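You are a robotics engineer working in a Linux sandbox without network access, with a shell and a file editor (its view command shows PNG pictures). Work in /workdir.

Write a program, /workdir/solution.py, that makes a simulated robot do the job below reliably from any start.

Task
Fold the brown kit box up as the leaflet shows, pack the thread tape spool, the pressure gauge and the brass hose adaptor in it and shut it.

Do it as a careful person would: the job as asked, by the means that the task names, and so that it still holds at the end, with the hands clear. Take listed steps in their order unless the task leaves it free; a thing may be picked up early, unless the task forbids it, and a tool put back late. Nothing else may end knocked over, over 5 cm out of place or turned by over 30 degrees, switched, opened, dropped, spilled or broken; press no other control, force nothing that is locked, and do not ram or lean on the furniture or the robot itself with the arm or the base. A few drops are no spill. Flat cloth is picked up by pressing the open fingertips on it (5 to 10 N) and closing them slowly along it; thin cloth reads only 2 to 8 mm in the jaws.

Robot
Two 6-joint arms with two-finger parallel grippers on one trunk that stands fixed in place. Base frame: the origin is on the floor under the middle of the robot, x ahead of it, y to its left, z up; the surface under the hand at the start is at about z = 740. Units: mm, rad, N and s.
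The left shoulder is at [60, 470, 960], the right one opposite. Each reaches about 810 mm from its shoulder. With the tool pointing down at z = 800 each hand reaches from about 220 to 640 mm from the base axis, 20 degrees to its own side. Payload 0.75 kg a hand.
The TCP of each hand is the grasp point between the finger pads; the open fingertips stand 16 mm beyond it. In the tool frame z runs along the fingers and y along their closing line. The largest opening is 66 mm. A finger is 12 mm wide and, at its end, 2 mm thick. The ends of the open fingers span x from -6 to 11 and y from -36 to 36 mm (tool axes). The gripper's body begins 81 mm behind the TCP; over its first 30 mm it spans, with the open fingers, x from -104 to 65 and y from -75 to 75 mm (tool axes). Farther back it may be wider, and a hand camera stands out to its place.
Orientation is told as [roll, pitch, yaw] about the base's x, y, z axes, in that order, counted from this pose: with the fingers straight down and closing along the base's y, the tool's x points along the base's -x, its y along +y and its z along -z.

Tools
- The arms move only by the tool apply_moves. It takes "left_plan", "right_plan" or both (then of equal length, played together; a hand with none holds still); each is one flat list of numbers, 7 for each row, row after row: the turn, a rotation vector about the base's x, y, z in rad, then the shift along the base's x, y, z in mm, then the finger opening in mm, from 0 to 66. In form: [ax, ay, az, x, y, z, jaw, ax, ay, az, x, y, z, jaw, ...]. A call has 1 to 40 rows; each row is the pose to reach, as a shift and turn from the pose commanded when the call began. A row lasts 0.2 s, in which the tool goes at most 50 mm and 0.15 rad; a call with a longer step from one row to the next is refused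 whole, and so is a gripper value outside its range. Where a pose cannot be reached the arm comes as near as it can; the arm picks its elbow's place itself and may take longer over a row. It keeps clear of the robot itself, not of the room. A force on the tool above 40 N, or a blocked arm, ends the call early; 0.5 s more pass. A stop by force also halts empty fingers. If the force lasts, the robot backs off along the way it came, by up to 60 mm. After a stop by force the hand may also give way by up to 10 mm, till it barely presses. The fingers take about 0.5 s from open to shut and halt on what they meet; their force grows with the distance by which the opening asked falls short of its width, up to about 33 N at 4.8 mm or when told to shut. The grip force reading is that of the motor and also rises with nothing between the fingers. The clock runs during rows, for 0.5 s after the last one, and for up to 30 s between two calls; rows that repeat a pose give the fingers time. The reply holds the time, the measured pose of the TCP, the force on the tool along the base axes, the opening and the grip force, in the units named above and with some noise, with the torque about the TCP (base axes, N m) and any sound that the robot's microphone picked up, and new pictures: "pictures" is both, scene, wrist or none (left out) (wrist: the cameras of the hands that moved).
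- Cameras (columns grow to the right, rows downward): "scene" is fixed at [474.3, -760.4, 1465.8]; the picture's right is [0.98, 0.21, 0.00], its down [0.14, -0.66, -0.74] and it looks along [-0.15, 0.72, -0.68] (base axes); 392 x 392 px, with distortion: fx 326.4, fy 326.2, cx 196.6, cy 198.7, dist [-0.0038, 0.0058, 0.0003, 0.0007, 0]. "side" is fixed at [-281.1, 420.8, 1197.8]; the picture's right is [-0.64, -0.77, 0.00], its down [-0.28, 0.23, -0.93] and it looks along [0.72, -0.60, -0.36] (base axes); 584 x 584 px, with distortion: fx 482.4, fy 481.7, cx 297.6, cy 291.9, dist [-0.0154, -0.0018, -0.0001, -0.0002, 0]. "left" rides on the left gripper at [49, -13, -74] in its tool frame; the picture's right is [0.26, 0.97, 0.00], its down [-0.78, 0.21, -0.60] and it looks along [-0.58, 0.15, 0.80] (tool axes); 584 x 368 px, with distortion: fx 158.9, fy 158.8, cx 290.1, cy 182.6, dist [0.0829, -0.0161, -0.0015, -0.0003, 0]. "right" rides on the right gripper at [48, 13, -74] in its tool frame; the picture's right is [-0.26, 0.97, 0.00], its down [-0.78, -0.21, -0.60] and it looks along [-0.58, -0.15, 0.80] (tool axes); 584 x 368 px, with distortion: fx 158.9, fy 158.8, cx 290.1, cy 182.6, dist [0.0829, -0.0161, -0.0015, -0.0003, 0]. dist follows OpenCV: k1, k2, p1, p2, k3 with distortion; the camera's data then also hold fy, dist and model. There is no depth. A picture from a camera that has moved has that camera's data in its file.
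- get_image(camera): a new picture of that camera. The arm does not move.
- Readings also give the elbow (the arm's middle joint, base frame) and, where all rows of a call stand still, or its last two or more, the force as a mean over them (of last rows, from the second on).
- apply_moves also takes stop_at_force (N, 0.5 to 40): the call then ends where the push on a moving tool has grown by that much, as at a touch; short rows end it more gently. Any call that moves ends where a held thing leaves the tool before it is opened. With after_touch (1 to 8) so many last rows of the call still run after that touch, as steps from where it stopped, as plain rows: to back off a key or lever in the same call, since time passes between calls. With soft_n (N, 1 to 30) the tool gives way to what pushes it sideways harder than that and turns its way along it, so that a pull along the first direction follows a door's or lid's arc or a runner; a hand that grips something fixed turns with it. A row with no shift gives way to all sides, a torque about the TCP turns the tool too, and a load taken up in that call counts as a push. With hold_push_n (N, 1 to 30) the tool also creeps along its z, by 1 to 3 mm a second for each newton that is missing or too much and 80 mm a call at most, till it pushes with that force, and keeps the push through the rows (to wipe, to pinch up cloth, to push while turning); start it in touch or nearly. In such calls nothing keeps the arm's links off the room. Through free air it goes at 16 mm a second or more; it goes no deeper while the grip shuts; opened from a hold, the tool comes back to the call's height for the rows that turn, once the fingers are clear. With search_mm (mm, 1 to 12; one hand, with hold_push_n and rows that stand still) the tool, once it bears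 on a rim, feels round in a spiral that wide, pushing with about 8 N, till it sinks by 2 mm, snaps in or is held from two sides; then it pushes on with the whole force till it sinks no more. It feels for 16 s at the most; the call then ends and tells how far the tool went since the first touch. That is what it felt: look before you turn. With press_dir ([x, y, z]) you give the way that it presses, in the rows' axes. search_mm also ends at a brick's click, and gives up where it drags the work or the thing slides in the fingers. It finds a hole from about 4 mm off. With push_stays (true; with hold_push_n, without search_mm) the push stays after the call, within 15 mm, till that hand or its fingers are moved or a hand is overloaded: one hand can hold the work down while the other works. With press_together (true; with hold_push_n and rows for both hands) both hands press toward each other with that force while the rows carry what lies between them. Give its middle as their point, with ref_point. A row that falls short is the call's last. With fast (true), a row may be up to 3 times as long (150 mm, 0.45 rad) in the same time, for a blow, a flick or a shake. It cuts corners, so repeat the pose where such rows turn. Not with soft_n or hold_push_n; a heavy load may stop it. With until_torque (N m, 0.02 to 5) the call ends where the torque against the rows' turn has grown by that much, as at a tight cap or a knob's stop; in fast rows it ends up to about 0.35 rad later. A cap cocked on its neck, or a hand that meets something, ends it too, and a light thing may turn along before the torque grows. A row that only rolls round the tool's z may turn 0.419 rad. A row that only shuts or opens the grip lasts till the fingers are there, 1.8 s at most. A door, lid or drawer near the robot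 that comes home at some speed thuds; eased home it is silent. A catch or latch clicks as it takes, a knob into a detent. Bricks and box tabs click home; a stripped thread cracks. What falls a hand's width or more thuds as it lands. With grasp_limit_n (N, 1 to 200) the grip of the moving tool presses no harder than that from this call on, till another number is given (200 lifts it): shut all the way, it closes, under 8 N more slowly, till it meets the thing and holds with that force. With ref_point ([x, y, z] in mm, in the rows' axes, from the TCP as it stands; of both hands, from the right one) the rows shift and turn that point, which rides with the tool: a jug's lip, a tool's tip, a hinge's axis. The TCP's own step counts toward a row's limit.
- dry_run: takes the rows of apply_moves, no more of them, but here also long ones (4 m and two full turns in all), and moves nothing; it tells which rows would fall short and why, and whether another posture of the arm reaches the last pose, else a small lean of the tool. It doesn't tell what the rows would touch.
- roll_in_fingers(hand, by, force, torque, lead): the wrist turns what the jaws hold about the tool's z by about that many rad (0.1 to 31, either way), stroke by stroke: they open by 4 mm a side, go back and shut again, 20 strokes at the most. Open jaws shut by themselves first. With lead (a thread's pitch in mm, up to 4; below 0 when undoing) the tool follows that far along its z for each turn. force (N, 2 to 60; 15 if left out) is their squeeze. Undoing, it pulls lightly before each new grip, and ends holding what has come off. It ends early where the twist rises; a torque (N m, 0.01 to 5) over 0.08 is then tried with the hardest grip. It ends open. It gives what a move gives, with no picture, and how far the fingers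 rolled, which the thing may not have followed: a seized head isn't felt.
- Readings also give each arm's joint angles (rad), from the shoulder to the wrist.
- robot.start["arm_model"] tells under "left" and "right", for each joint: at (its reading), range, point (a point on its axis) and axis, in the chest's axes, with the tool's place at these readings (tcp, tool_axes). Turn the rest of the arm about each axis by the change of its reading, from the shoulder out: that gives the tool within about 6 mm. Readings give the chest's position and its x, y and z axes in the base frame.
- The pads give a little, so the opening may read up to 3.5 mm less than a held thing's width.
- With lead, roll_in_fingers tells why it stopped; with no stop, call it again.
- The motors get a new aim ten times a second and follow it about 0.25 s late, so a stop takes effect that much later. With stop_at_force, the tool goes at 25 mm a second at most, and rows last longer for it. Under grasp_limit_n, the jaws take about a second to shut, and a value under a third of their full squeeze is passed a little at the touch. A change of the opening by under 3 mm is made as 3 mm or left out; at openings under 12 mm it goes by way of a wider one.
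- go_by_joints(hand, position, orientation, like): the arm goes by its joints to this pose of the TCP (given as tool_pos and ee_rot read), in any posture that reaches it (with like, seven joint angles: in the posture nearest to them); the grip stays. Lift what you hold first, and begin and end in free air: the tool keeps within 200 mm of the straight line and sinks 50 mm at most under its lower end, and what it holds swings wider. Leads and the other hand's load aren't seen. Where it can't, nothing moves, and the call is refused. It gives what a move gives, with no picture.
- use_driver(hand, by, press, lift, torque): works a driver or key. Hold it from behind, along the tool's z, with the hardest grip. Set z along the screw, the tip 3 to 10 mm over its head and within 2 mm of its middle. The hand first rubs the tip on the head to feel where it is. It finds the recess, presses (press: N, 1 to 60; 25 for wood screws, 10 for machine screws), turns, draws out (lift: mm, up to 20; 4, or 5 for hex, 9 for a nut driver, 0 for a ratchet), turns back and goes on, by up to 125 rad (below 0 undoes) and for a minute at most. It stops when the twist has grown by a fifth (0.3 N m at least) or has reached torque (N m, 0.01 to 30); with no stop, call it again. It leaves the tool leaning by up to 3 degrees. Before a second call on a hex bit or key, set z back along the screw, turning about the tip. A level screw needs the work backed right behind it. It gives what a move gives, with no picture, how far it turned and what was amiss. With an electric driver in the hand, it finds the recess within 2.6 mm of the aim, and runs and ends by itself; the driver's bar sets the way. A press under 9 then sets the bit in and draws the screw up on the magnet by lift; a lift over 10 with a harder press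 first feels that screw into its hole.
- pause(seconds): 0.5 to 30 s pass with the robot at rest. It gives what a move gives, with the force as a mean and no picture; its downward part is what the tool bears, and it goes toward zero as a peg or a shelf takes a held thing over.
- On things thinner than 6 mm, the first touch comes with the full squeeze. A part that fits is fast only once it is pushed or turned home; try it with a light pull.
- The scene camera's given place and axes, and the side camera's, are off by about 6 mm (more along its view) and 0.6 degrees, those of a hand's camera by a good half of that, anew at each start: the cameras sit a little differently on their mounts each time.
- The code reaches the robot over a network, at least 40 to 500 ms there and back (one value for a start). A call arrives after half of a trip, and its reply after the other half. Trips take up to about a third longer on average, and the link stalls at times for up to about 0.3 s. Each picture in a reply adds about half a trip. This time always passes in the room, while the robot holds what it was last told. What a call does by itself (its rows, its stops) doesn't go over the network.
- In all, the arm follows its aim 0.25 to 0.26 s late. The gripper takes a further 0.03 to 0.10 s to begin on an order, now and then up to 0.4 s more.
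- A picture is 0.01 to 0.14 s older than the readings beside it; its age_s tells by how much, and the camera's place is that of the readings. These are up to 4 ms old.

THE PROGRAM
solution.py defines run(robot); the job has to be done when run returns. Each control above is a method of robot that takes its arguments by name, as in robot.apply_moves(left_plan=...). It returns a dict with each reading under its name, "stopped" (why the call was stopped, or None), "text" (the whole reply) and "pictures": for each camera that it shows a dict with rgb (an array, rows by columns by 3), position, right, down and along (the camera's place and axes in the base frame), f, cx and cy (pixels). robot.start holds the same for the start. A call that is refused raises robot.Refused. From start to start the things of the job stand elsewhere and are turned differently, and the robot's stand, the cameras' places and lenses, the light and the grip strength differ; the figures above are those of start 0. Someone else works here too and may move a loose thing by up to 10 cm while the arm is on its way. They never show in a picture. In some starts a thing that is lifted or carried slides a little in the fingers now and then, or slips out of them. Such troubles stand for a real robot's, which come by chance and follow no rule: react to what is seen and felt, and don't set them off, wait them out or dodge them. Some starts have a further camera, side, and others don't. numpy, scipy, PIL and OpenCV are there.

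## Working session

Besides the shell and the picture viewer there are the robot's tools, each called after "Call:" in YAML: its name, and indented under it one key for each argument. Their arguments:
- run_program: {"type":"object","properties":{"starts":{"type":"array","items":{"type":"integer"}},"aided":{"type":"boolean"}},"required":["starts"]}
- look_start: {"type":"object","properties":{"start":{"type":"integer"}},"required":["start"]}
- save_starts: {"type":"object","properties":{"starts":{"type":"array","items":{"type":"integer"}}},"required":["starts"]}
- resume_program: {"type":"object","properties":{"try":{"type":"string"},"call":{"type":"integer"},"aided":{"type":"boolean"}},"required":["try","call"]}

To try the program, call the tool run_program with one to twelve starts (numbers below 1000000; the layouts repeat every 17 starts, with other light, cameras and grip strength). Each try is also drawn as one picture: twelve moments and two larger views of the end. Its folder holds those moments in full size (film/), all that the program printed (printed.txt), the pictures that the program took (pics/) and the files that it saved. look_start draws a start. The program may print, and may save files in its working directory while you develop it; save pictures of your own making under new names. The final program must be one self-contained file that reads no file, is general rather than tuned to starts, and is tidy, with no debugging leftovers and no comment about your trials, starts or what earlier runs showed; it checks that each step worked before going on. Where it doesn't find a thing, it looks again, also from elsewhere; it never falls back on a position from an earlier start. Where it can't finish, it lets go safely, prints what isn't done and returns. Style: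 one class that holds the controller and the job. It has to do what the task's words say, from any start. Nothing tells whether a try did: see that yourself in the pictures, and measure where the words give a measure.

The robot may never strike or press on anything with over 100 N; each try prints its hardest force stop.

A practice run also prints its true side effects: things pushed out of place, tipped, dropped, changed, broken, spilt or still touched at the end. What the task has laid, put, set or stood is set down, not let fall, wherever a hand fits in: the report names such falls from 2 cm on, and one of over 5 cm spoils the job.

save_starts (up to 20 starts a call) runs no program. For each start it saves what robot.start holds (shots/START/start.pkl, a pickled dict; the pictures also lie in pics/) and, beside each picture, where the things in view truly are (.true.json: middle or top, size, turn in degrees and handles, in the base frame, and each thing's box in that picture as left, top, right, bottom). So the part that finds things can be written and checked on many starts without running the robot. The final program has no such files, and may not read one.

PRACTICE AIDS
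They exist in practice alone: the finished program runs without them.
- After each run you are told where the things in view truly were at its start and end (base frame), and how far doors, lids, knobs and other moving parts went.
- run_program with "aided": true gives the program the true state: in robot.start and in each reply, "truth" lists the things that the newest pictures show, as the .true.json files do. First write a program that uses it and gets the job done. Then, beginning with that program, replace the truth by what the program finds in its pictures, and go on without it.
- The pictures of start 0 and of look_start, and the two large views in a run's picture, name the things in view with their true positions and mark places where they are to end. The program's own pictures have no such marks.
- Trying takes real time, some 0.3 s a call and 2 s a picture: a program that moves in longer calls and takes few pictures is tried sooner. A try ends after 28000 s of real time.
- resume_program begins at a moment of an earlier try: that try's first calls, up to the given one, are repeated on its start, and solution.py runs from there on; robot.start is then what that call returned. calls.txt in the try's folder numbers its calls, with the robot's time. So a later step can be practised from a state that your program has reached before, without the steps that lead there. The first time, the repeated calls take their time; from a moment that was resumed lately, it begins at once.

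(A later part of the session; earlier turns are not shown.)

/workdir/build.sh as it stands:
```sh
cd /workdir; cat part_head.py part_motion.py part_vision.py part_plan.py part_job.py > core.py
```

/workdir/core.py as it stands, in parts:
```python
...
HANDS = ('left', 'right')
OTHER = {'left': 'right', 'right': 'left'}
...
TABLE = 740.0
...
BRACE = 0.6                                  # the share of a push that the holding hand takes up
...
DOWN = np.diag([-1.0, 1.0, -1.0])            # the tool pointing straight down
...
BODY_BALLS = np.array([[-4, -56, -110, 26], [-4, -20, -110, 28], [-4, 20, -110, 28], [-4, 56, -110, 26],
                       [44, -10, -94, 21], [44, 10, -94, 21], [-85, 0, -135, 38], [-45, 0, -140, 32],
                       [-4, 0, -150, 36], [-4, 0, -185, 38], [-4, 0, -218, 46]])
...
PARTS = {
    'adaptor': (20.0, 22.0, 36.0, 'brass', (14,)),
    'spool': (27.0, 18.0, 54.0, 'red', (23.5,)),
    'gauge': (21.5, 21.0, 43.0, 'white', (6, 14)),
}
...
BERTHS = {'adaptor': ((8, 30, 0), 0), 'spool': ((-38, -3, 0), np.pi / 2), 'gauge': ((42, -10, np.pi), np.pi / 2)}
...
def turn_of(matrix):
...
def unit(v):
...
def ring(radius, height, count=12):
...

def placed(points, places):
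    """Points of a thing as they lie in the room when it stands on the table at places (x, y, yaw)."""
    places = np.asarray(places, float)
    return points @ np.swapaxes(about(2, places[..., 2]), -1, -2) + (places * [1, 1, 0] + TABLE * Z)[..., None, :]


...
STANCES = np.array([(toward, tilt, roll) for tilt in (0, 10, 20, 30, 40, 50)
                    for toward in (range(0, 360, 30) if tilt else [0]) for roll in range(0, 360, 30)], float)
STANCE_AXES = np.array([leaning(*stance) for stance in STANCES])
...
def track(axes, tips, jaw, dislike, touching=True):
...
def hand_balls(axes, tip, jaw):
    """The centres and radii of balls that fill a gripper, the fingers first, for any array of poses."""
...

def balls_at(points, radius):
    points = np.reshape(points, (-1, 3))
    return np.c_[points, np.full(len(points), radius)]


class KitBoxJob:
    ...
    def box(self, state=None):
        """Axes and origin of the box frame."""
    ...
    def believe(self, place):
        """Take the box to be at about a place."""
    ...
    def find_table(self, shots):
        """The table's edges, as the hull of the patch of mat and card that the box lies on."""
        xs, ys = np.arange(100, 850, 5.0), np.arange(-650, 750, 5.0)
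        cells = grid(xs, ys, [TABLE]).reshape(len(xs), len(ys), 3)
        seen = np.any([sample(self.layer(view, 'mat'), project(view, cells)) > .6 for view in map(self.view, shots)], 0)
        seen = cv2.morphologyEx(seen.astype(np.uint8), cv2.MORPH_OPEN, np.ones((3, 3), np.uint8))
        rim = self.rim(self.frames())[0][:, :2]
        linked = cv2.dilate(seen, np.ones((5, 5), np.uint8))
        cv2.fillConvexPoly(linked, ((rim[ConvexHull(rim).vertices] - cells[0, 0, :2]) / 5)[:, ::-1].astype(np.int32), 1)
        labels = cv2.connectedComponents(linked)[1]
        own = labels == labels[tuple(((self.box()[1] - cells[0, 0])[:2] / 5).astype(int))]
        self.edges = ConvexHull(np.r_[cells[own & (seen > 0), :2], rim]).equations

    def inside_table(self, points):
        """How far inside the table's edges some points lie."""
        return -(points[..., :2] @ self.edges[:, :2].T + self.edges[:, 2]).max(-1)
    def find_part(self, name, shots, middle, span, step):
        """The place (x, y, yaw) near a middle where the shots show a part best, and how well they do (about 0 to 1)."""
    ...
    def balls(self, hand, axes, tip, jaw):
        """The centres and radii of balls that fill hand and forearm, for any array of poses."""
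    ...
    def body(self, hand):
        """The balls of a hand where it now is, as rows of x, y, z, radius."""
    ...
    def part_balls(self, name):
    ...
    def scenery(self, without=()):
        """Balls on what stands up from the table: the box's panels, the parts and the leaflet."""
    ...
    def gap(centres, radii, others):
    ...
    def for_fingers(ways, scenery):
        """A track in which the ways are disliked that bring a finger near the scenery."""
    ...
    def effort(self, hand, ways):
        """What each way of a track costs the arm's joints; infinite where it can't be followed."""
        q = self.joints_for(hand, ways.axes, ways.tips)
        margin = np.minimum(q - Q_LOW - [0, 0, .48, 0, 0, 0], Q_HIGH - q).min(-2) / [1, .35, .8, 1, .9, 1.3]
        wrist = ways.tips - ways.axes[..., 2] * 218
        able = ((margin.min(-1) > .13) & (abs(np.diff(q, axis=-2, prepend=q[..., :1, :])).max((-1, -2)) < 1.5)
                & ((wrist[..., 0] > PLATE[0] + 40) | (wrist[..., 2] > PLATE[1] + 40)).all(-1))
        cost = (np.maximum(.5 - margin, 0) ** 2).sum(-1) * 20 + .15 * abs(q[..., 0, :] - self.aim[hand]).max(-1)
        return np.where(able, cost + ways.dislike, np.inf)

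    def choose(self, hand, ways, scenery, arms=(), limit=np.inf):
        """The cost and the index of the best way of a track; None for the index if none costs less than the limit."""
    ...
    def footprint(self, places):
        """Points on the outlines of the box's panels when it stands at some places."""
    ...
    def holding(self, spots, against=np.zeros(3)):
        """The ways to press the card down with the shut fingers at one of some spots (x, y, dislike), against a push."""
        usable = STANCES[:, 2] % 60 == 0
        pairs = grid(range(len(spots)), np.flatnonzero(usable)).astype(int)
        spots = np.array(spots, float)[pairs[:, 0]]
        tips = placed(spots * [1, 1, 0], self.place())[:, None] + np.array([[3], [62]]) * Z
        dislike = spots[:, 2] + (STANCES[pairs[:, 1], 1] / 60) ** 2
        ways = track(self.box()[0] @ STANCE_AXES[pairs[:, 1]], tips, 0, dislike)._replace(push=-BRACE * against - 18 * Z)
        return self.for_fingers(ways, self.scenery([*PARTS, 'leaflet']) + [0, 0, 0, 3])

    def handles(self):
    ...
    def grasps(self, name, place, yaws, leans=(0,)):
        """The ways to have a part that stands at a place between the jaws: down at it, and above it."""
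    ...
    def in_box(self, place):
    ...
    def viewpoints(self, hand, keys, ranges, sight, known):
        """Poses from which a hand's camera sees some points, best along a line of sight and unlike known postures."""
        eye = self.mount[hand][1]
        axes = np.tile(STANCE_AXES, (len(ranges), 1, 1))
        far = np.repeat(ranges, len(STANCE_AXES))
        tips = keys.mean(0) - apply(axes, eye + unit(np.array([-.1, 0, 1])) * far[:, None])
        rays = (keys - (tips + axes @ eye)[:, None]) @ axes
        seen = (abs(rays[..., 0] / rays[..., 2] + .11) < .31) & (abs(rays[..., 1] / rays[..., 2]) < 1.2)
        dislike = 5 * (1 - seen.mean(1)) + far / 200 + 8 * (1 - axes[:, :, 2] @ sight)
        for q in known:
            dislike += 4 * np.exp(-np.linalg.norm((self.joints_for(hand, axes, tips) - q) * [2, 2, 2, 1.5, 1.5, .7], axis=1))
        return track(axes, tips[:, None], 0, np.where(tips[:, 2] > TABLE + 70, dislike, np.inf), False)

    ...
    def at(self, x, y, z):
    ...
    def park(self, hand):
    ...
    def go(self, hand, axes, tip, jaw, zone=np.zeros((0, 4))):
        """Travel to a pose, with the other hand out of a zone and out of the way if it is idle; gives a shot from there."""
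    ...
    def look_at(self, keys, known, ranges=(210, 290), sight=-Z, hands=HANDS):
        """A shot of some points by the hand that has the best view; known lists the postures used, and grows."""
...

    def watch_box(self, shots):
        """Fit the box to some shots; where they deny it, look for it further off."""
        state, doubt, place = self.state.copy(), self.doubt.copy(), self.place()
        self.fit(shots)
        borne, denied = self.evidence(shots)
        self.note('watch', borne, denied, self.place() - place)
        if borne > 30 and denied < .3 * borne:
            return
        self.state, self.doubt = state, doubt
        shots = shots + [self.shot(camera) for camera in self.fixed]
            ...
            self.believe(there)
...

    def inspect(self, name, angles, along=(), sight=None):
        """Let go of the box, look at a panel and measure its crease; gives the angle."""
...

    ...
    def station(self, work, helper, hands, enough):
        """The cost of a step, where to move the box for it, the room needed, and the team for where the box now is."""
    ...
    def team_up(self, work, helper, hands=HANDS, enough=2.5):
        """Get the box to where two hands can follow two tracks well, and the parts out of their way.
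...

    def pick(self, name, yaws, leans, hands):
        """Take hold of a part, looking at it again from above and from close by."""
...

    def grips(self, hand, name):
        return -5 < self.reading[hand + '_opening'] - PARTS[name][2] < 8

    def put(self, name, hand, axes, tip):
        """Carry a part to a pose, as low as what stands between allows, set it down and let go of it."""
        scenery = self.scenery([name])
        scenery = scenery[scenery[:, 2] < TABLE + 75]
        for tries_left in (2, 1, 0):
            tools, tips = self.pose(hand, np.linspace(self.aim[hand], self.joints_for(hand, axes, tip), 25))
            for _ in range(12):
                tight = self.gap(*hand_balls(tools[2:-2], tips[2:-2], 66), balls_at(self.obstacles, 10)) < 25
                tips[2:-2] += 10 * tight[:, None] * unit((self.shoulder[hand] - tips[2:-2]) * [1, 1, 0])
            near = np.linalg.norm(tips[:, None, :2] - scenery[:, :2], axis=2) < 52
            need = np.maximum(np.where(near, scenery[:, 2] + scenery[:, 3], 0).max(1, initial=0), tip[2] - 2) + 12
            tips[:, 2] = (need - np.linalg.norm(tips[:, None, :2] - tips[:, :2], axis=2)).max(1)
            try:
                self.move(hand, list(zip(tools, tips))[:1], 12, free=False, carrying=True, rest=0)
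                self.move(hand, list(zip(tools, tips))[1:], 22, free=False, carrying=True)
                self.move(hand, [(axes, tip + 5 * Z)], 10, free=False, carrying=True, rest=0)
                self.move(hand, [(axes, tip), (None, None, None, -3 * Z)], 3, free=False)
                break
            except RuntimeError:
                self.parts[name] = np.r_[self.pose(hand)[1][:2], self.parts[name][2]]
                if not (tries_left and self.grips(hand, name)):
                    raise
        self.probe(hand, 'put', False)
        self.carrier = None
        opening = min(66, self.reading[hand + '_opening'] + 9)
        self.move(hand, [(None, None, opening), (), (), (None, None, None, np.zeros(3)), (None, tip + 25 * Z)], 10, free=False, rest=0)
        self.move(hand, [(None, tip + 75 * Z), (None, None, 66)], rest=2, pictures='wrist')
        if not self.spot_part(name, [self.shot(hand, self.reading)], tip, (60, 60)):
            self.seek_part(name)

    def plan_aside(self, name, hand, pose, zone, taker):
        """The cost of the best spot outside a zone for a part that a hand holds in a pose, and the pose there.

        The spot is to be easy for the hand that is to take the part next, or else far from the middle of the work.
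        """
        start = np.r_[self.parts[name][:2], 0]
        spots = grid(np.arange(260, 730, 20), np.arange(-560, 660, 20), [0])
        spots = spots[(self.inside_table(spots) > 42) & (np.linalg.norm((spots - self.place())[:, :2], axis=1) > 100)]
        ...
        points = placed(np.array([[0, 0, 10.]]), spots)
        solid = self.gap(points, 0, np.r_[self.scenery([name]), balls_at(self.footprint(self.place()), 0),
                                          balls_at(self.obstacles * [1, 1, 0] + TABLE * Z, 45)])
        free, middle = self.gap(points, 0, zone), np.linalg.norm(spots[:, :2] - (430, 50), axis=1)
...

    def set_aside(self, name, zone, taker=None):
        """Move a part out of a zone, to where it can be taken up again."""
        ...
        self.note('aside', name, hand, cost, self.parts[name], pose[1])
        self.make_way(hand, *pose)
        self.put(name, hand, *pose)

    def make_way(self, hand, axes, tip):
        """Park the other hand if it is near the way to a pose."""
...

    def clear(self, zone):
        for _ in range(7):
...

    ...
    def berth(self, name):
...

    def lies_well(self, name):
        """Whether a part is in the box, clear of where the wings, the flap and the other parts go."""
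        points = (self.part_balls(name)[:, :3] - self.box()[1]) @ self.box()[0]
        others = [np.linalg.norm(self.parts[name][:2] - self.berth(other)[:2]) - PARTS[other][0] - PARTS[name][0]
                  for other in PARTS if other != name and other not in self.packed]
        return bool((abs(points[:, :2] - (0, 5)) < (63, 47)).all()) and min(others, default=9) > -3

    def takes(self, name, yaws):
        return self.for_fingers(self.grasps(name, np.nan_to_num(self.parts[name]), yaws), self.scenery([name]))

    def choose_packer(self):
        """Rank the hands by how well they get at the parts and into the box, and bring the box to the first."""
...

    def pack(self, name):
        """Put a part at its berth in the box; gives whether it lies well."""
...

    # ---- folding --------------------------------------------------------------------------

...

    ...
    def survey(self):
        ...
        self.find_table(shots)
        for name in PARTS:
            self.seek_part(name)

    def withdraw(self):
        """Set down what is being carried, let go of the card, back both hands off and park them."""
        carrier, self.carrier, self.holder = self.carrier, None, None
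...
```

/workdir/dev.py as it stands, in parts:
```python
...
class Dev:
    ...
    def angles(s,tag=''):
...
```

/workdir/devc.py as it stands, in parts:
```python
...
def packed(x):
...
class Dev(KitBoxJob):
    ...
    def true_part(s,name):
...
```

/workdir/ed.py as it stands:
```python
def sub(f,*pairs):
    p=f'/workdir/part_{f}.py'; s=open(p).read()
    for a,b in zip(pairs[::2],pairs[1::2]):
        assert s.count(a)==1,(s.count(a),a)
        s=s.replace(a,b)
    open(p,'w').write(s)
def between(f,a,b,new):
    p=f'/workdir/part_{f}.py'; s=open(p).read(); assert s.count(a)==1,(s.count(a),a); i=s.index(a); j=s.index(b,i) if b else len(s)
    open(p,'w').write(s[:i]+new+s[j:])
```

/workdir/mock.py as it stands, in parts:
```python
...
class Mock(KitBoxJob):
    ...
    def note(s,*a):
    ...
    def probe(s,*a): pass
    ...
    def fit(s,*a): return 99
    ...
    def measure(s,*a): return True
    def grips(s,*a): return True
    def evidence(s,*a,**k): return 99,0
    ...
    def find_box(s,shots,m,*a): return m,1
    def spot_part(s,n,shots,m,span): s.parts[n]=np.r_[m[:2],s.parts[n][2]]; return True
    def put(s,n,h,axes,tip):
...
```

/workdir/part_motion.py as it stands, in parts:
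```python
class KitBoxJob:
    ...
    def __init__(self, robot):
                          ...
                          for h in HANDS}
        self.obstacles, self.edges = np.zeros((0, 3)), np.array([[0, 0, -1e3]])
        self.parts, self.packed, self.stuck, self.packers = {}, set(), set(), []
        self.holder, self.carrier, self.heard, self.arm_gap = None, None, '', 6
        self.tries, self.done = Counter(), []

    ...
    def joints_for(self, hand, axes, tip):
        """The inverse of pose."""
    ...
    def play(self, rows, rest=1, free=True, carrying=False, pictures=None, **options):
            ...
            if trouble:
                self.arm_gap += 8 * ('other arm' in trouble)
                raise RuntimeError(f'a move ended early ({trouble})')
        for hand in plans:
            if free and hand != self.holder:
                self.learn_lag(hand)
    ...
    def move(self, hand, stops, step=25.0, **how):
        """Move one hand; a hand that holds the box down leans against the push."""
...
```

View /workdir/v/a.png

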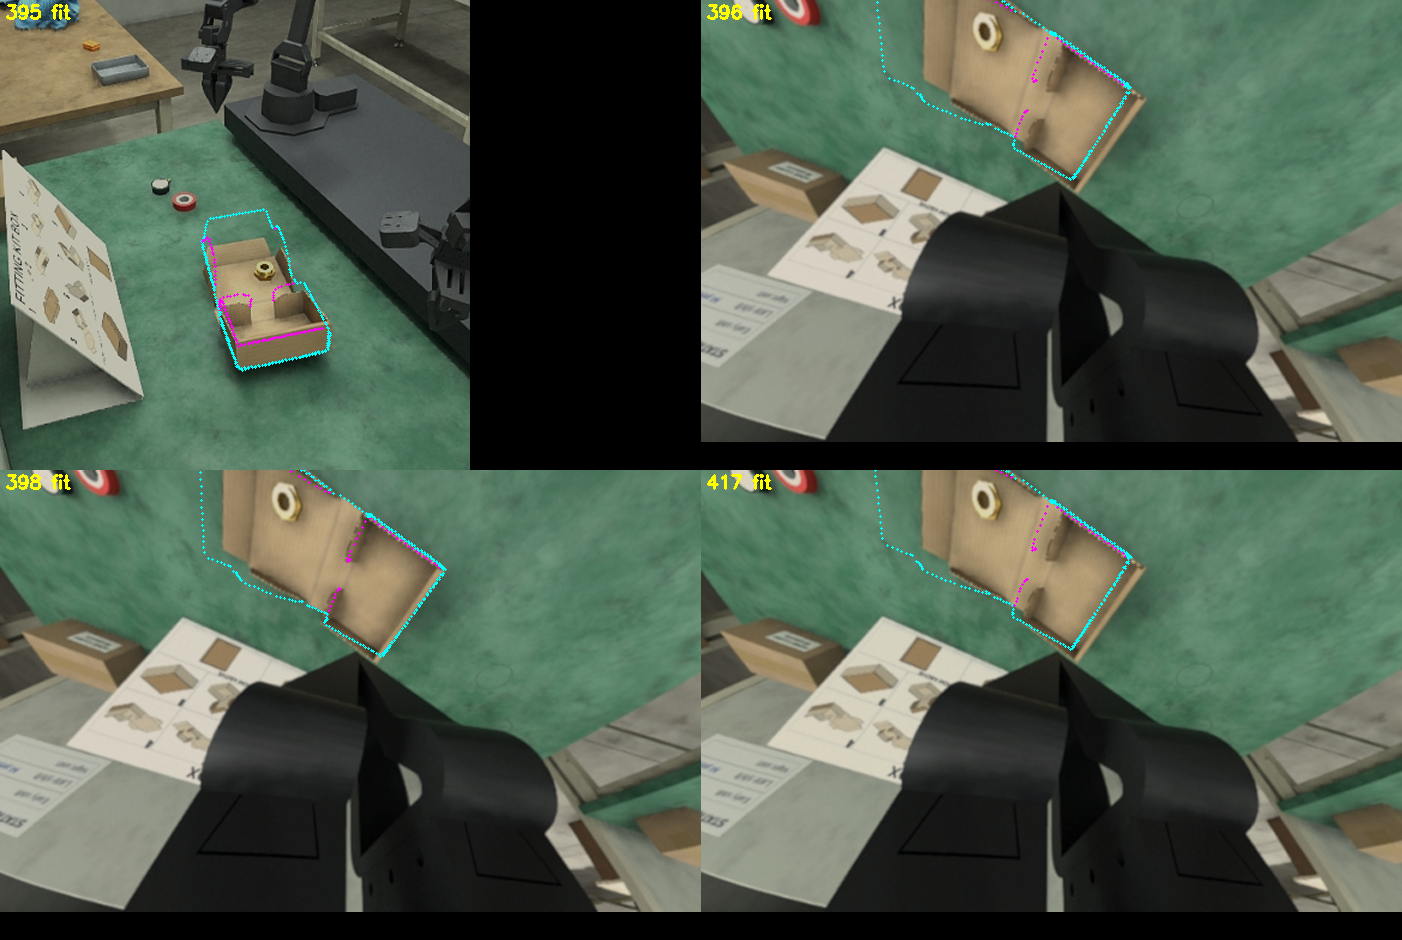

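```bash
cd /workdir && cat > e8.py <<'E'
from ed import *
sub('motion',
"self.obstacles, self.edges = np.zeros((0, 3)), np.array([[0, 0, -1e3]])",
"self.obstacles, self.clutter, self.edges = np.zeros((0, 3)), np.zeros((0, 3)), np.array([[0, 0, -1e3]])",
"self.tries, self.done = Counter(), []",
"self.tries, self.done, self.mishaps = Counter(), [], {h: [] for h in HANDS}",
"""                self.arm_gap += 8 * ('other arm' in trouble)
""",
"""                self.arm_gap += 8 * ('other arm' in trouble)
                for hand in rows:
                    self.mishaps[hand] += [rows[hand][-1][0]] * (hand in trouble or len(rows) == 1) * ('left the tool' not in trouble)
""")
sub('head',
"def balls_at(points, radius):",
'''def likeness(q, postures):
    """How much like some postures an arm stands, for any array of joint angles."""
    return sum((np.exp(-np.linalg.norm((q - other) * [2, 2, 2, 1.5, 1.5, .7], axis=-1)) for other in postures), np.zeros(q.shape[:-1]))


def balls_at(points, radius):''')
sub('plan',
"""        cost = (np.maximum(.5 - margin, 0) ** 2).sum(-1) * 20 + .15 * abs(q[..., 0, :] - self.aim[hand]).max(-1)
""",
"""        cost = ((np.maximum(.5 - margin, 0) ** 2).sum(-1) * 20 + .15 * abs(q[..., 0, :] - self.aim[hand]).max(-1)
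                + 4 * likeness(q, self.mishaps[hand]).max(-1))
""",
"""        dislike = 5 * (1 - seen.mean(1)) + far / 200 + 8 * (1 - axes[:, :, 2] @ sight)
        for q in known:
            dislike += 4 * np.exp(-np.linalg.norm((self.joints_for(hand, axes, tips) - q) * [2, 2, 2, 1.5, 1.5, .7], axis=1))
""",
"""        dislike = (5 * (1 - seen.mean(1)) + far / 200 + 8 * (1 - axes[:, :, 2] @ sight)
                   + 4 * likeness(self.joints_for(hand, axes, tips), known))
""",
"""        dislike = spots[:, 2] + (STANCES[pairs[:, 1], 1] / 60) ** 2
        ways = track(self.box()[0] @ STANCE_AXES[pairs[:, 1]], tips, 0, dislike)._replace(push=-BRACE * against - 18 * Z)
        return self.for_fingers(ways, self.scenery([*PARTS, 'leaflet']) + [0, 0, 0, 3])
""",
"""        axes, card = self.box()[0] @ STANCE_AXES[pairs[:, 1]], self.scenery([*PARTS, 'leaflet']) + [0, 0, 0, 3]
        centres, radii = (own[..., -len(BODY_BALLS):] for own in (hand_balls(axes, tips[:, 0], 0)[0].swapaxes(1, 2), hand_balls(DOWN, Z, 0)[1]))
        room = np.minimum(self.gap(centres.swapaxes(1, 2), radii, card), (centres[:, 2] - radii).min(1) - TABLE)
        dislike = spots[:, 2] + (STANCES[pairs[:, 1], 1] / 60) ** 2 + np.where(room < 9, np.inf, (np.maximum(22 - room, 0) / 9) ** 2)
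        return self.for_fingers(track(axes, tips, 0, dislike)._replace(push=-BRACE * against - 18 * Z), card)
""")
sub('plan',
"""        centres, radii = (own[..., -len(BODY_BALLS):] for own in (hand_balls(axes, tips[:, 0], 0)[0].swapaxes(1, 2), hand_balls(DOWN, Z, 0)[1]))
        room = np.minimum(self.gap(centres.swapaxes(1, 2), radii, card), (centres[:, 2] - radii).min(1) - TABLE)
""",
"""        centres, radii = tips[:, :1] + BODY_BALLS[:, :3] @ np.swapaxes(axes, 1, 2), BODY_BALLS[:, 3]
        room = np.minimum(self.gap(centres, radii, card), (centres[..., 2] - radii).min(1) - TABLE)
""")
sub('vision',
'''"""The table's edges, as the hull of the patch of mat and card that the box lies on."""''',
'''"""The table's edges, as the hull of the patch of mat and card that the box lies on, and the big things on it."""''',
"""        self.edges = ConvexHull(np.r_[cells[own & (seen > 0), :2], rim]).equations
""",
"""        self.edges = ConvexHull(np.r_[cells[own & (seen > 0), :2], rim]).equations
        hidden = (cv2.morphologyEx(1 - linked, cv2.MORPH_OPEN, np.ones((11, 11), np.uint8)) > 0) & (self.inside_table(cells) > 0)
        self.clutter = cells[::4, ::4][hidden[::4, ::4]]
""")
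between('job','    def watch_box(self, shots):','    def inspect(','''    def refit_box(self, shots):
        """Fit the box to some shots; where they deny it, look for it further off. Gives whether it is where it was."""
        state, doubt, place = self.state.copy(), self.doubt.copy(), self.place()
        self.fit(shots)
        borne, denied = self.evidence(shots)
        self.note('watch', borne, denied, self.place() - place)
        if borne > 30 and denied < .3 * borne:
            return True
        self.state, self.doubt = state, doubt
        shots = shots + [self.shot(camera) for camera in self.fixed]
        _, staying = self.find_box(shots, place, (0, 0, 0), (14, 14, .08))
        there, agreement = self.find_box(shots, place, (130, 130, .65), (14, 14, .08))
        self.note('search', staying, agreement, there - place)
        if agreement > max(.3, staying * 1.15 + .05):
            self.believe(there)
        self.fit(shots)
        borne, denied = self.evidence(shots)
        if denied > 2 * borne + 30:
            raise RuntimeError('the box is not to be seen')
        return np.linalg.norm((self.place() - place) * [1, 1, 150]) < 25

    def watch_box(self, shots):
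        if not self.refit_box(shots):
            raise RuntimeError('the box has moved')

''')
between('job','    def spot_part(','    def pick(','''    def spot_part(self, name, shots, middle=(450, 0), span=(280, 640), least=.55):
        """Look for a part within a span of a middle; gives whether it was found."""
        place, _ = self.find_part(name, shots, np.array(middle), span, 6)
        place, agreement = self.find_part(name, shots, place, (8, 8), 2)
        self.note('part', name, place, agreement, len(shots), self.true_part(name))
        if agreement > least:
            if np.isnan(place[2]) and np.hypot(*(place - self.parts.get(name, place))[:2]) < 10:
                place[2] = self.parts.get(name, place)[2]
            self.parts[name] = place
        return agreement > least

    def seek_part(self, name):
        """Find a part anew: near where it was, else all over the table until two views agree."""
        def look(place):
            return self.look_at(placed(ring(80, 0), np.r_[place[:2], 0]), known, (290, 380))

        shots, known = [self.shot(camera) for camera in self.fixed], []
        if name in self.parts:
            if self.spot_part(name, shots, self.parts[name], (18, 18), .65):
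                return
            shots.append(look(self.parts[name]))
            if self.spot_part(name, shots[-1:], self.parts[name], (130, 130), .65):
                return
        for place in (self.place(), (400, -250), (560, -100), (560, 150), (350, -450), (350, 350), (300, 0)):
            if self.spot_part(name, shots, least=1.1):
                return
            shots.append(look(place))
        if not self.spot_part(name, shots):
            raise RuntimeError(f'the {name} is not to be seen')

''')
between('job','    def grips(','    def plan_aside(','''    def grips(self, hand, name):
        return abs(self.reading[hand + '_opening'] - PARTS[name][2]) < 8

    def carry_path(self, name, hand, axes, tip):
        """The poses that take a part to above a pose, as low and as straight as what stands between allows."""
        tools, line = self.pose(hand, np.linspace(self.aim[hand], self.joints_for(hand, axes, tip), 25))
        bow = np.sin(np.linspace(0, np.pi, 25))[:, None] * unit(np.cross(Z, line[-1] - line[0]))
        tips = line + bow * np.array([0, 35, -35, 70, -70, 110, -110, 150, -150, 200, -200])[:, None, None]
        low = self.scenery([name, 'leaflet'])
        near = np.linalg.norm(tips[..., None, :2] - low[:, :2], axis=-1) < 55
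        need = np.where(near, low[:, 2] + low[:, 3], 0).max(-1, initial=TABLE + 12) + 16
        tips[..., 2] = (need[:, None] - np.linalg.norm(tips[:, :, None, :2] - tips[:, None, :, :2], axis=-1)).max(-1)
        ways = track(np.broadcast_to(tools, tips.shape + (3,)), tips, 66, 0)
        room = self.room(*self.balls(hand, ways.axes, tips, 66), self.body(OTHER[hand]), self.scenery([name]), True)
        cost = (np.minimum(self.effort(hand, ways), 100) + (np.maximum(32 - room, 0) ** 2).mean(1) / 6 + tips[..., 2].max(1) / 20
                + np.linalg.norm(np.diff(tips, axis=1), axis=2).sum(1) / 200 + (self.inside_table(tips) < 15).any(1) * 5)
        self.note('carry', cost.argmin(), cost.min() - TABLE / 20, tips[cost.argmin(), :, 2].max() - TABLE, room[cost.argmin()].min())
        return list(zip(tools, tips[cost.argmin()]))

    def carry(self, name, hand, axes, tip):
        """Take the part in a hand to above a pose, and go on if it only slides in the fingers; gives a shot from there."""
        self.park(OTHER[hand])
        for tries_left in (2, 1, 0):
            path = self.carry_path(name, hand, axes, tip)
            try:
                self.move(hand, path[:1], 12, free=False, carrying=True, rest=0)
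                self.move(hand, path[1:], 22, free=False, carrying=True, rest=2, pictures='wrist')
                return self.shot(hand, self.reading)
            except RuntimeError:
                if not (tries_left and self.grips(hand, name)):
                    raise
            finally:
                self.parts[name] = np.r_[self.pose(hand)[1][:2], self.parts[name][2]]

    def set_down(self, name, hand, axes, tip):
        """Lower the part in a hand until it stands, let go of it and see where it is; gives a shot from above it."""
        self.move(hand, [(axes, np.r_[tip[:2], self.pose(hand, self.aim[hand])[1][2]]), (axes, tip + 5 * Z)], 10, free=False, rest=0)
        self.move(hand, [(axes, tip), (None, None, None, -3 * Z)], 3, free=False)
        self.probe(hand, 'put', False)
        self.carrier = None
        opening = min(66, max(self.reading[hand + '_opening'], PARTS[name][2]) + 9)
        self.move(hand, [(None, None, opening), (), (), (None, None, None, np.zeros(3)), (None, tip + 25 * Z)], 10, free=False, rest=0)
        self.move(hand, [(None, tip + 75 * Z), (None, None, 66)], rest=2, pictures='wrist')
        shot = self.shot(hand, self.reading)
        if not self.spot_part(name, [shot], tip, (60, 60)):
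            self.seek_part(name)
        return shot

''')
sub('job',
"""        solid = self.gap(points, 0, np.r_[self.scenery([name]), balls_at(self.footprint(self.place()), 0),
                                          balls_at(self.obstacles * [1, 1, 0] + TABLE * Z, 45)])""",
"""        solid = self.gap(points, 0, np.r_[self.scenery([name]), balls_at(self.footprint(self.place()), 0),
                                          balls_at(np.r_[self.obstacles * [1, 1, 0] + TABLE * Z, self.clutter], 45)])""",
"""        self.make_way(hand, *pose)
        self.put(name, hand, *pose)
""",
"""        self.carry(name, hand, *pose)
        self.set_down(name, hand, *pose)
""",
"""        for name in PARTS:
            self.seek_part(name)

    def withdraw""",
"""        for name in PARTS:
            if not self.spot_part(name, shots, least=1.1):
                self.seek_part(name)

    def withdraw""")
between('job','    def make_way(','    def clear(','')
between('job','    def lies_well(','    def takes(','''    def lies_well(self, name):
        """Whether a part is in the box, clear of the other parts and of where they, the wings and the flap are to go."""
        points = (self.part_balls(name)[:, :3] - self.box()[1]) @ self.box()[0]
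        gaps = [np.hypot(*(self.parts[name] - (self.parts[other] if other in self.packed else self.berth(other)))[:2])
                - PARTS[other][0] - PARTS[name][0] + 3 + 3 * (other in self.packed) for other in PARTS if other != name]
        self.note('lies', name, abs(points[:, :2] - (0, 5)).max(0), gaps)
        return bool((abs(points[:, :2] - (0, 5)) < (63, 47)).all()) and min(gaps) > 0

''')
between('job','    def pack(self, name):','    # ---- folding','''    def bring_together(self, name, hand, flips, yaws):
        """Get the box and a part to where a hand reaches both; gives the best of the two ways round, or None."""
        if not np.isfinite(self.station(self.grasps(name, self.berth(name), flips), None, [hand], 4)[0]):
            return None
        self.team_up(self.grasps(name, self.berth(name), flips), None, [hand], 4)
        last = np.full(3, np.inf)
        for tries_left in (3, 2, 1, 0):
            costs = np.array([self.choose(hand, self.takes(name, own), self.scenery(PARTS))[0] for own in yaws])
            cost, index = self.choose(hand, self.grasps(name, self.berth(name), flips)._replace(dislike=costs), self.scenery(PARTS))
            futile = not tries_left or np.hypot(*(self.parts[name] - last)[:2]) < 20
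            if cost < 8 or futile or index is not None and self.in_box(self.parts[name]):
                return index
            last = self.parts[name]
            self.set_aside(name, balls_at(self.footprint(self.place()), 20), hand)

    def pack(self, name):
        """Put a part at its berth in the box; gives whether it lies well."""
        def pose():
            berths = self.grasps(name, self.berth(name), flips)
            return berths.axes[index, 0], berths.tips[index, 0]

        flips = BERTHS[name][1] - BERTHS[name][0][2] + np.array([0, np.pi])
        yaws = flips[:, None] if name == 'gauge' else [np.radians(range(0, 360, 15))] * 2
        if not self.packers:
            self.choose_packer()
        if np.isnan(self.parts[name][2]):
            self.spot_part(name, [self.look_at(self.part_balls(name)[:, :3], [])], self.parts[name], (100, 100))
        for hand in self.packers:
            index = self.bring_together(name, hand, flips, yaws)
            if index is not None:
                break
        else:
            raise RuntimeError(f'the {name} is out of reach')
        self.watch_box([self.look_at(self.footprint(self.place())[:20], [], hands=[hand])])
        self.pick(name, yaws[index], (0,), [hand])
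        for _ in range(3):
            if self.refit_box([self.carry(name, hand, *pose())]):
                break
        self.watch_box([self.set_down(name, hand, *pose())])
        if self.lies_well(name):
            self.packed.add(name)
        return name in self.packed

''')
E
python3 e8.py && sh build.sh && cat mk.sh && cat mock.py | head -70
```

```text
cd /workdir; (OMP_NUM_THREADS=1 timeout 570 python3 mock.py "$1" > m1.txt 2>&1 & OMP_NUM_THREADS=1 timeout 570 python3 mock.py "$2" > m2.txt 2>&1; wait; cat m1.txt m2.txt | cut -c1-700)
from core import *
import tools,time,sys,traceback
np.set_printoptions(precision=1,suppress=True,linewidth=200)
N={'spool':'thread tape spool','gauge':'pressure gauge','adaptor':'brass hose adaptor'}
class R:
    Refused=KeyError
    def __init__(s,st): s.start=st
class Mock(KitBoxJob):
    verbose=False; rows=0; held=None
    def note(s,*a):
        a=[round(float(x),2) if isinstance(x,float) else x for x in a]
        if a[0]=='shift': s.log+=f' >{a[1][0]}({a[3][0]:.0f},{a[3][1]:.0f},{np.degrees(a[3][2]):.0f})'
        if a[0]=='team': s.last=a[1]
        if a[0]=='DONE' and a[1][:4] not in('find','keep','get '): s.log+=f' {a[1].split("the ")[1].replace("front ear","fe").replace("back ear","be")}:{s.last:.1f}'
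        if a[0]=='aside': s.log+=f' [{a[1][:2]} {a[2][0]} {a[5][0]:.0f},{a[5][1]:.0f}]'
        if a[0]=='AGAIN': s.log+=' again'
        if s.verbose: print(*a)
    def probe(s,*a): pass
    def keep(s,*a): pass
    def joints(s,h): return s.aim[h] if hasattr(s,'aim') else super().joints(h)
    def play(s,rows,rest=1,**k):
        s.rows+=max(map(len,rows.values()))+rest+2.5
        for h,own in rows.items():
            for q,j,f in own:
                if (q<Q_LOW).any() or (q>Q_HIGH).any(): traceback.print_stack(limit=4); raise RuntimeError(f'cannot reach {q}')
            s.aim[h],s.jaw[h],s.load[h]=own[-1]; s.reading[h+'_opening']=s.jaw[h]
        s.heard+='click'
    def lift(s,h,*a): KitBoxJob.lift(s,h,*a); return True
    def wait(s,t): s.rows+=5*t
    def shot(s,c,r=None): return {'camera':c}
    def fit(s,*a): return 99
    def watch_box(s,*a): pass
    def measure(s,*a): return True
    def grips(s,*a): return True
    def evidence(s,*a,**k): return 99,0
    def true_folds(s): return {}
    def find_box(s,shots,m,*a): return m,1
    def spot_part(s,n,shots,m,span): s.parts[n]=np.r_[m[:2],s.parts[n][2]]; return True
    def put(s,n,h,axes,tip):
        a0=s.pose(h)[0]; super().put(n,h,axes,tip); s.parts[n][2]+=turn_of(axes@a0.T)[2]
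    def lid_is_shut(s): return True
    def recover(s): raise KeyboardInterrupt
    def survey(s): pass
def make(k,dy=0):
    st=tools.load(k); T=tools.truth(k); d=Mock(R(st)); d.log=''
    shots=[KitBoxJob.shot(d,c,st) for c in d.fixed]
    b=T['brown kit box']; d.state[SLOT['box']]=*b['centre'][:2],np.radians(b['yaw'])
    for h in HANDS: d.mount[h]=(np.eye(3),np.array([45,-13 if h=='left' else 13,-90.]))
    d.find_leaflet(shots); d.find_table(shots)
    G=grid(np.arange(100,850,10),np.arange(-650,750,10)); G=G[d.inside_table(G)>0]
    d.edges=ConvexHull(np.r_[G,[[800,0],[650,-300],[800,500],[400,650]]+([[330,-500],[700,-500]] if k not in(3,4,6,10,11,13) else [])]).equations
    for n,m in N.items():
        c=T.get(m,{'centre':[480,-330],'yaw':0}); d.parts[n]=np.array([*c['centre'][:2],np.radians(c['yaw']-90)*(n=='gauge')])
    for h in HANDS: d.park(h)
    return d
if __name__=='__main__':
  for k in eval(sys.argv[1]):
    t=time.time(); d=make(k); d.verbose=len(sys.argv)>2
    try: d.work()
    except (KeyboardInterrupt,RuntimeError) as e: d.log+=f' FAILED {e}'
    print(k,f'{time.time()-t:.0f}s sim {d.rows/5:.0f}s',d.log,flush=True)
```

```bash
cd /workdir && python3 - <<'E'
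s=open('mock.py').read()
s=s.replace("    def watch_box(s,*a): pass\n","    def refit_box(s,*a): return True\n")
s=s.replace("""    def put(s,n,h,axes,tip):
        a0=s.pose(h)[0]; super().put(n,h,axes,tip); s.parts[n][2]+=turn_of(axes@a0.T)[2]""","""    def carry(s,n,h,axes,tip):
        a0=s.pose(h)[0]; super().carry(n,h,axes,tip); s.parts[n][2]+=turn_of(axes@a0.T)[2]""")
s=s.replace("        if a[0]=='AGAIN'","        if a[0]=='carry': s.log+=f' c{a[1]}/{a[2]:.0f}/{a[3]:.0f}/{a[4]:.0f}'\n        if a[0]=='AGAIN'")
s=s.replace("d.find_table(shots)\n","d.find_table(shots); d.clutter=d.clutter[:0]\n")
open('mock.py','w').write(s)
E
sh mk.sh "[0,4,7,10,15]" "[1,5,8,11,13]"
```

```text
0 104s sim 728s  [ga r 581,-360] c0/2/28/92 side+:2.3 >l(376,130,189) side-:1.3 fe-:1.0 be+:1.7 >l(438,192,159) fe+:0.5 be-:1.9 >l(376,99,174) front wall:2.6 flap:5.2 wing-:2.0 >l(500,68,144) wing+:4.5 >l(407,-25,189) lid:0.9 >r(407,-56,189) c3/6/100/40 adaptor:0.0 c3/8/128/76 spool:0.4 c2/8/113/28 gauge:0.1 lid:0.6
4 73s sim 925s  [sp r 581,-240] c0/2/28/92 [ga r 523,-140] c0/2/28/49 [ad l 343,640] c5/6/28/36 >l(445,102,25) side-:1.8 >l(507,42,85) side+:1.7 >l(445,73,40) be-:0.9 be+:0.6 fe-:1.1 >l(476,135,85) fe+:0.8 [ga r 662,-260] c0/3/34/69 >l(414,42,40) front wall:3.4 >l(538,11,55) flap:4.0 wing+:0.9 >l(569,73,100) wing-:3.7 >l(414,42,10) lid:1.1 >l(414,73,10) c10/16/128/17 adaptor:0.0 [sp r 259,121] c2/11/72/6 [sp l 339,399] c0/8/128/28 c4/8/128/70 spool:0.2 [ga r 441,-59] c1/3/28/67 [ga l 562,199] c0/7/72/24 c0/5/72/59 gauge:0.1 lid:0.6
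7 105s sim 688s  side+:0.9 >l(442,56,94) side-:1.0 fe+:1.2 >l(442,56,34) be+:0.6 be-:0.8 fe-:1.3 front wall:3.7 >r(504,-37,49) flap:4.7 wing+:1.4 >r(535,-6,94) wing-:2.5 >r(411,25,184) lid:1.3 >r(380,-37,184) c0/7/113/53 adaptor:0.0 c1/8/128/69 spool:0.2 c6/7/72/28 gauge:0.5 lid:0.6
10 82s sim 807s  [ad r 602,-299] c2/4/28/80 [sp l 440,-101] c0/3/28/37 side+:2.8 [ga r 540,-220] c0/3/34/95 >l(403,134,41) side-:1.6 be+:0.7 >l(434,103,71) fe+:1.4 >l(434,103,41) be-:0.8 [sp r 460,-160] c0/3/50/69 >l(434,72,41) fe-:1.0 front wall:5.1 >l(527,10,56) flap:4.2 wing+:1.0 >l(558,41,101) wing-:3.0 >l(403,10,-4) lid:0.9 >l(372,-21,-49) c1/6/71/78 adaptor:2.5 c1/5/72/75 spool:1.5 c0/5/72/76 gauge:1.3 >l(372,41,-4) lid:0.6
15 78s sim 717s  [ga r 378,-380] c0/3/28/21 side-:1.4 >r(458,-18,100) side+:1.1 >r(458,13,130) fe+:0.8 be+:1.1 be-:1.4 >r(365,44,175) fe-:0.6 front wall:2.5 >r(396,44,175) flap:3.9 wing-:1.5 >l(489,75,145) wing+:5.2 >l(396,13,175) lid:1.0 >r(396,-49,175) c0/8/128/73 adaptor:0.0 c0/5/71/55 spool:0.2 c3/8/128/71 gauge:0.1 lid:0.6
1 55s sim 681s  side-:2.4 >r(410,-1,-45) side+:1.6 be-:1.0 fe+:1.0 fe-:2.0 >l(379,30,-0) be+:0.6 front wall:3.2 >r(410,-63,-0) flap:3.7 wing+:2.1 >r(503,-94,45) wing-:4.6 >r(410,-1,-0) lid:0.9 >l(410,-63,-0) c1/5/72/77 adaptor:0.3 c1/5/72/74 spool:0.2 c0/5/72/51 gauge:0.0 lid:0.4
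5 66s sim 730s  [ga r 540,-400] c0/2/28/71 >r(471,10,168) side+:1.0 >l(373,134,198) side-:1.3 fe-:0.6 be+:1.3 >l(373,134,153) fe+:0.5 be-:1.9 front wall:3.5 >l(373,103,183) flap:4.0 wing-:2.0 >l(435,134,183) wing+:8.1 >l(404,-21,183) lid:0.8 >r(404,-52,183) c3/7/113/34 adaptor:0.0 c1/8/128/68 spool:0.3 c4/6/72/31 gauge:0.1 lid:0.5
8 93s sim 692s  side+:1.2 >l(449,42,26) side-:1.5 be+:0.6 fe-:1.3 be-:1.4 >l(356,11,-19) fe+:0.5 [ga r 540,-420] c2/3/34/50 front wall:3.1 >l(387,-20,11) flap:3.7 wing+:1.5 >r(480,-82,26) wing-:7.7 >r(387,11,-4) lid:0.8 >l(387,-51,-4) c0/5/72/78 adaptor:0.2 c1/5/72/57 spool:0.2 c1/6/72/62 gauge:0.0 lid:0.4
11 160s sim 775s  [sp l 381,-141] c2/5/38/44 [ga r 602,-280] c0/4/28/66 side+:2.4 [ad r 520,-200] c0/2/28/95 >l(425,85,80) side-:1.1 fe+:1.2 >l(425,85,35) be+:0.6 be-:0.9 fe-:1.4 front wall:4.5 >r(487,-39,50) flap:5.0 wing+:1.4 >l(549,116,125) wing-:2.1 >l(394,23,5) lid:0.9 [sp r 440,-180] c0/2/28/80 >r(394,-39,5) c0/5/72/76 adaptor:0.7 c0/4/72/76 spool:0.2 c1/5/72/75 gauge:0.3 lid:0.6
13 91s sim 827s  [sp r 601,-320] c0/2/28/80 [ga l 420,-103] c0/3/28/51 >l(392,152,40) side-:2.5 [ad l 360,640] c7/8/71/23 >l(454,67,85) side+:1.0 fe+:1.0 >l(454,98,40) be+:0.7 be-:0.9 [ga r 540,-220] c0/3/50/79 >l(392,67,40) fe-:0.8 front wall:3.6 >l(547,5,55) flap:4.1 wing+:1.0 >l(516,-57,40) wing-:4.1 >r(392,5,-5) lid:1.1 >l(392,-57,-35) [ad l 279,42] c10/13/28/8 c0/6/71/20 adaptor:0.3 c3/6/72/75 spool:0.3 c0/5/72/72 gauge:0.1 lid:2.3
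```

```bash
cd /workdir && cat > e9.py <<'E'
from ed import *
between('job','    def carry_path(','    def carry(','''    def carry_path(self, name, hand, axes, tip):
        """The poses that take a part to above a pose, as low and as straight as what stands between allows."""
        tools, line = self.pose(hand, np.linspace(self.aim[hand], self.joints_for(hand, axes, tip), 31))
        across = unit(np.cross(Z, line[-1] - line[0]))
        bends = [line[[10, 20]] + across * aside for aside in (0, 35, -35, 70, -70, 110, -110, 160, -160)]
        bends += [[self.at(x, y, 0), self.at(x, 10, 0)] for x in (-150, 150) for y in (100, 200, 260, 330)]
        tips = np.array([evenly(np.r_[line[:1], bend, line[-1:]] * [1, 1, 0], len(line)) for bend in bends])
        between = np.linalg.norm(tips[:, :, None] - tips[:, None], axis=-1)
        low = self.scenery([name, 'leaflet'])
        far = np.linalg.norm(tips[..., None, :2] - low[:, :2], axis=-1)
        near = far < np.minimum(55, np.maximum(far[:, :1], 38) - 1 + between[:, 0, :, None] / 5)
        need = np.where(near, low[:, 2] + low[:, 3], 0).max(-1, initial=TABLE + 12) + 16
        tips[..., 2] = (need[:, None] - between).max(-1)
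        ways = track(np.broadcast_to(tools, tips.shape + (3,)), tips, 66, 0)
        room = self.room(*self.balls(hand, ways.axes, tips, 66), self.body(OTHER[hand]), self.scenery([name]), True)
        cost = (np.minimum(self.effort(hand, ways), 100) + (np.maximum(32 - room, 0) ** 2).mean(1) / 6 + (tips[..., 2].max(1) - TABLE) / 12
                + np.linalg.norm(np.diff(tips, axis=1), axis=2).sum(1) / 200 + (self.inside_table(tips) < 15).any(1) * 5)
        self.note('carry', cost.argmin(), cost.min(), tips[cost.argmin(), :, 2].max() - TABLE, room[cost.argmin()].min())
        return list(zip(tools, tips[cost.argmin()]))

''')
sub('head','def placed(points, places):','''def evenly(corners, count):
    """Points at even steps along the lines through some corners."""
    along = np.cumsum(np.linalg.norm(np.diff(corners, axis=0, prepend=corners[:1]), axis=1))
    return np.stack([np.interp(np.linspace(0, along[-1], count), along, column) for column in corners.T], 1)


def placed(points, places):''')
E
python3 e9.py && sh build.sh && sh mk.sh "[0,2,3,6,7,15]" "[5,9,12,14,16]"
```

```text
0 117s sim 731s  [ga r 581,-360] c0/3/28/92 side+:2.3 >l(376,130,189) side-:1.3 fe-:1.0 be+:1.7 >l(438,192,159) fe+:0.5 be-:1.9 >l(376,99,174) front wall:2.6 flap:5.2 wing-:2.0 >l(500,68,144) wing+:4.5 >l(407,-25,189) lid:0.9 >r(407,-56,189) c3/10/100/29 adaptor:0.0 c0/12/128/78 spool:0.4 c2/12/113/28 gauge:0.1 lid:0.6
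2 72s sim 716s  [sp r 379,-380] c1/5/28/17 side+:1.4 >l(487,31,22) side-:0.9 fe-:1.8 be-:2.5 >l(394,0,-23) fe+:0.5 >r(363,31,-8) be+:0.6 front wall:2.7 >r(456,-62,7) flap:3.8 wing+:2.2 >r(487,0,52) wing-:4.3 >l(425,31,7) lid:0.9 >l(394,-62,7) c0/7/72/74 adaptor:0.2 c1/8/72/62 spool:0.2 c0/7/72/72 gauge:0.1 lid:0.6
3 91s sim 875s  [ga r 582,-280] c0/4/28/80 [ad r 520,-200] c0/4/28/58 [sp l 361,-81] c2/4/28/71 >l(415,117,63) side-:1.3 >l(445,57,78) side+:1.1 fe+:2.7 >l(445,88,48) be+:0.7 be-:0.8 >l(414,57,48) fe-:1.0 >l(445,57,33) front wall:3.9 >l(538,-5,48) flap:4.1 wing+:1.1 >l(569,-36,48) wing-:3.5 [sp l 381,380] c3/9/62/53 >l(383,26,-27) lid:1.0 >l(383,-36,-42) c0/7/71/72 adaptor:0.7 [sp l 320,140] c2/4/28/53 [sp r 541,-179] c2/10/71/24 c1/7/72/73 spool:0.2 c0/7/72/74 gauge:0.0 >l(445,-67,-12) lid:0.3
6 60s sim 795s  [ad r 602,-319] c4/4/28/80 [sp r 541,-240] c0/3/28/92 [ga l 563,220] c0/5/28/33 side+:4.3 >l(410,100,53) side-:1.1 be+:1.0 be-:1.9 fe+:2.5 fe-:2.9 >l(441,7,38) front wall:3.1 flap:4.2 wing+:1.4 >r(565,7,98) wing-:2.3 >l(410,38,8) lid:1.0 >l(410,-55,-37) c0/8/71/70 adaptor:1.1 c1/7/72/72 spool:0.2 [ga l 299,39] c11/4/28/28 c2/7/72/35 gauge:0.0 >r(441,-55,-7) lid:0.4
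7 79s sim 690s  side+:0.9 >l(442,56,94) side-:1.0 fe+:1.2 >l(442,56,34) be+:0.6 be-:0.8 fe-:1.3 front wall:3.7 >r(504,-37,49) flap:4.7 wing+:1.4 >r(535,-6,94) wing-:2.5 >r(411,25,184) lid:1.3 >r(380,-37,184) c0/11/113/50 adaptor:0.0 c1/12/128/68 spool:0.2 c6/9/72/27 gauge:0.5 lid:0.6
15 56s sim 722s  [ga r 378,-380] c0/4/28/21 side-:1.4 >r(458,-18,100) side+:1.1 >r(458,13,130) fe+:0.8 be+:1.1 be-:1.4 >r(365,44,175) fe-:0.6 front wall:2.5 >r(396,44,175) flap:3.9 wing-:1.5 >l(489,75,145) wing+:5.2 >l(396,13,175) lid:1.0 >r(396,-49,175) c4/11/117/70 adaptor:0.0 c0/7/71/55 spool:0.2 c3/13/128/74 gauge:0.1 lid:0.6
5 64s sim 737s  [ga r 540,-400] c0/3/28/71 >r(471,10,168) side+:1.0 >l(373,134,198) side-:1.3 fe-:0.6 be+:1.3 >l(373,134,153) fe+:0.5 be-:1.9 front wall:3.5 >l(373,103,183) flap:4.0 wing-:2.0 >l(435,134,183) wing+:8.1 >l(404,-21,183) lid:0.8 >r(404,-52,183) c3/11/113/31 adaptor:0.0 c1/13/128/71 spool:0.3 c4/9/72/29 gauge:0.1 lid:0.5
9 73s sim 704s  >l(463,16,-5) side-:1.4 >l(427,16,-50) side+:1.7 be-:0.6 fe-:1.4 fe+:1.3 >l(396,78,-5) be+:1.1 >l(365,16,-5) front wall:2.5 >l(427,-46,10) flap:3.8 wing+:1.6 >r(520,-46,40) wing-:3.9 >r(427,16,-5) lid:1.1 >l(396,-46,-5) c3/8/72/76 adaptor:0.7 c1/8/72/63 spool:0.2 c0/7/72/84 gauge:0.0 lid:0.4
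12 74s sim 744s  >l(463,34,-24) side-:2.1 [ad r 400,-380] c0/3/28/101 >l(432,4,-39) side+:2.5 be-:0.9 fe-:0.9 fe+:0.9 >l(432,66,6) be+:0.7 >l(432,4,-24) front wall:3.5 >r(432,-58,6) flap:3.7 wing+:1.6 >r(556,-58,81) >r(556,-58,96) wing-:2.5 >r(494,-27,36) >r(432,35,6) lid:1.5 >r(432,-89,6) c1/8/72/75 adaptor:0.1 c0/7/72/87 spool:0.2 c0/8/72/86 gauge:0.2 lid:0.6
14 71s sim 714s  side-:0.6 >l(409,-20,-37) side+:1.8 fe+:0.7 be-:1.0 fe-:1.7 >r(378,42,-7) be+:0.6 [ga r 400,-380] c0/3/28/42 front wall:3.4 >r(440,-51,8) flap:3.8 wing+:1.7 >r(533,-51,98) wing-:2.6 >r(409,11,8) lid:1.4 >r(409,-51,8) c0/7/72/74 adaptor:0.6 c0/7/72/67 spool:0.2 c1/8/72/77 gauge:0.5 lid:0.7
16 67s sim 722s  [ad r 378,-398] c3/13/37/11 side+:2.7 >l(461,36,20) side-:1.2 be+:1.9 fe-:2.4 be-:2.4 >l(368,5,-10) fe+:0.6 [ga r 500,-380] c3/4/28/64 front wall:2.7 >r(430,-57,5) flap:3.8 wing+:1.8 >r(492,-57,35) wing-:4.7 >r(399,5,5) lid:0.8 >r(399,-57,5) c1/8/72/82 adaptor:0.1 c1/7/72/66 spool:0.2 c1/8/72/71 gauge:0.1 lid:0.6
```

```bash
cd /workdir && cat > e9.py <<'E'
from ed import *
sub('job',"""        need = np.where(near, low[:, 2] + low[:, 3], 0).max(-1, initial=TABLE + 12) + 16
        tips[..., 2] = (need[:, None] - between).max(-1)
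""","""        need = np.where(near, low[:, 2] + low[:, 3], 0).max(-1, initial=0) + 16
        tips[..., 2] = (need[:, None] - between).max(-1)
        tips = np.concatenate([np.maximum(tips, (-np.inf, -np.inf, TABLE + least)) for least in (28, 50, 72)])
""")
E
python3 e9.py && sh build.sh && sh mk.sh "[0,7]" "[5,15]" | sed 's/.*wing+//'
```

```text
:4.5 >l(407,-25,189) lid:0.9 >r(407,-56,189) c37/10/100/32 adaptor:0.0 c35/12/128/65 spool:0.4 c36/12/113/55 gauge:0.1 lid:0.6
:1.4 >r(535,-6,94) wing-:2.5 >r(411,25,184) lid:1.3 >r(380,-37,184) c34/11/113/50 adaptor:0.0 c35/12/128/70 spool:0.2 c23/9/72/45 gauge:0.5 lid:0.6
:8.1 >l(404,-21,183) lid:0.8 >r(404,-52,183) c37/11/113/38 adaptor:0.0 c1/13/128/71 spool:0.3 c38/9/72/52 gauge:0.1 lid:0.5
:5.2 >l(396,13,175) lid:1.0 >r(396,-49,175) c38/11/117/70 adaptor:0.0 c0/7/71/55 spool:0.2 c35/13/128/64 gauge:0.1 lid:0.6
```

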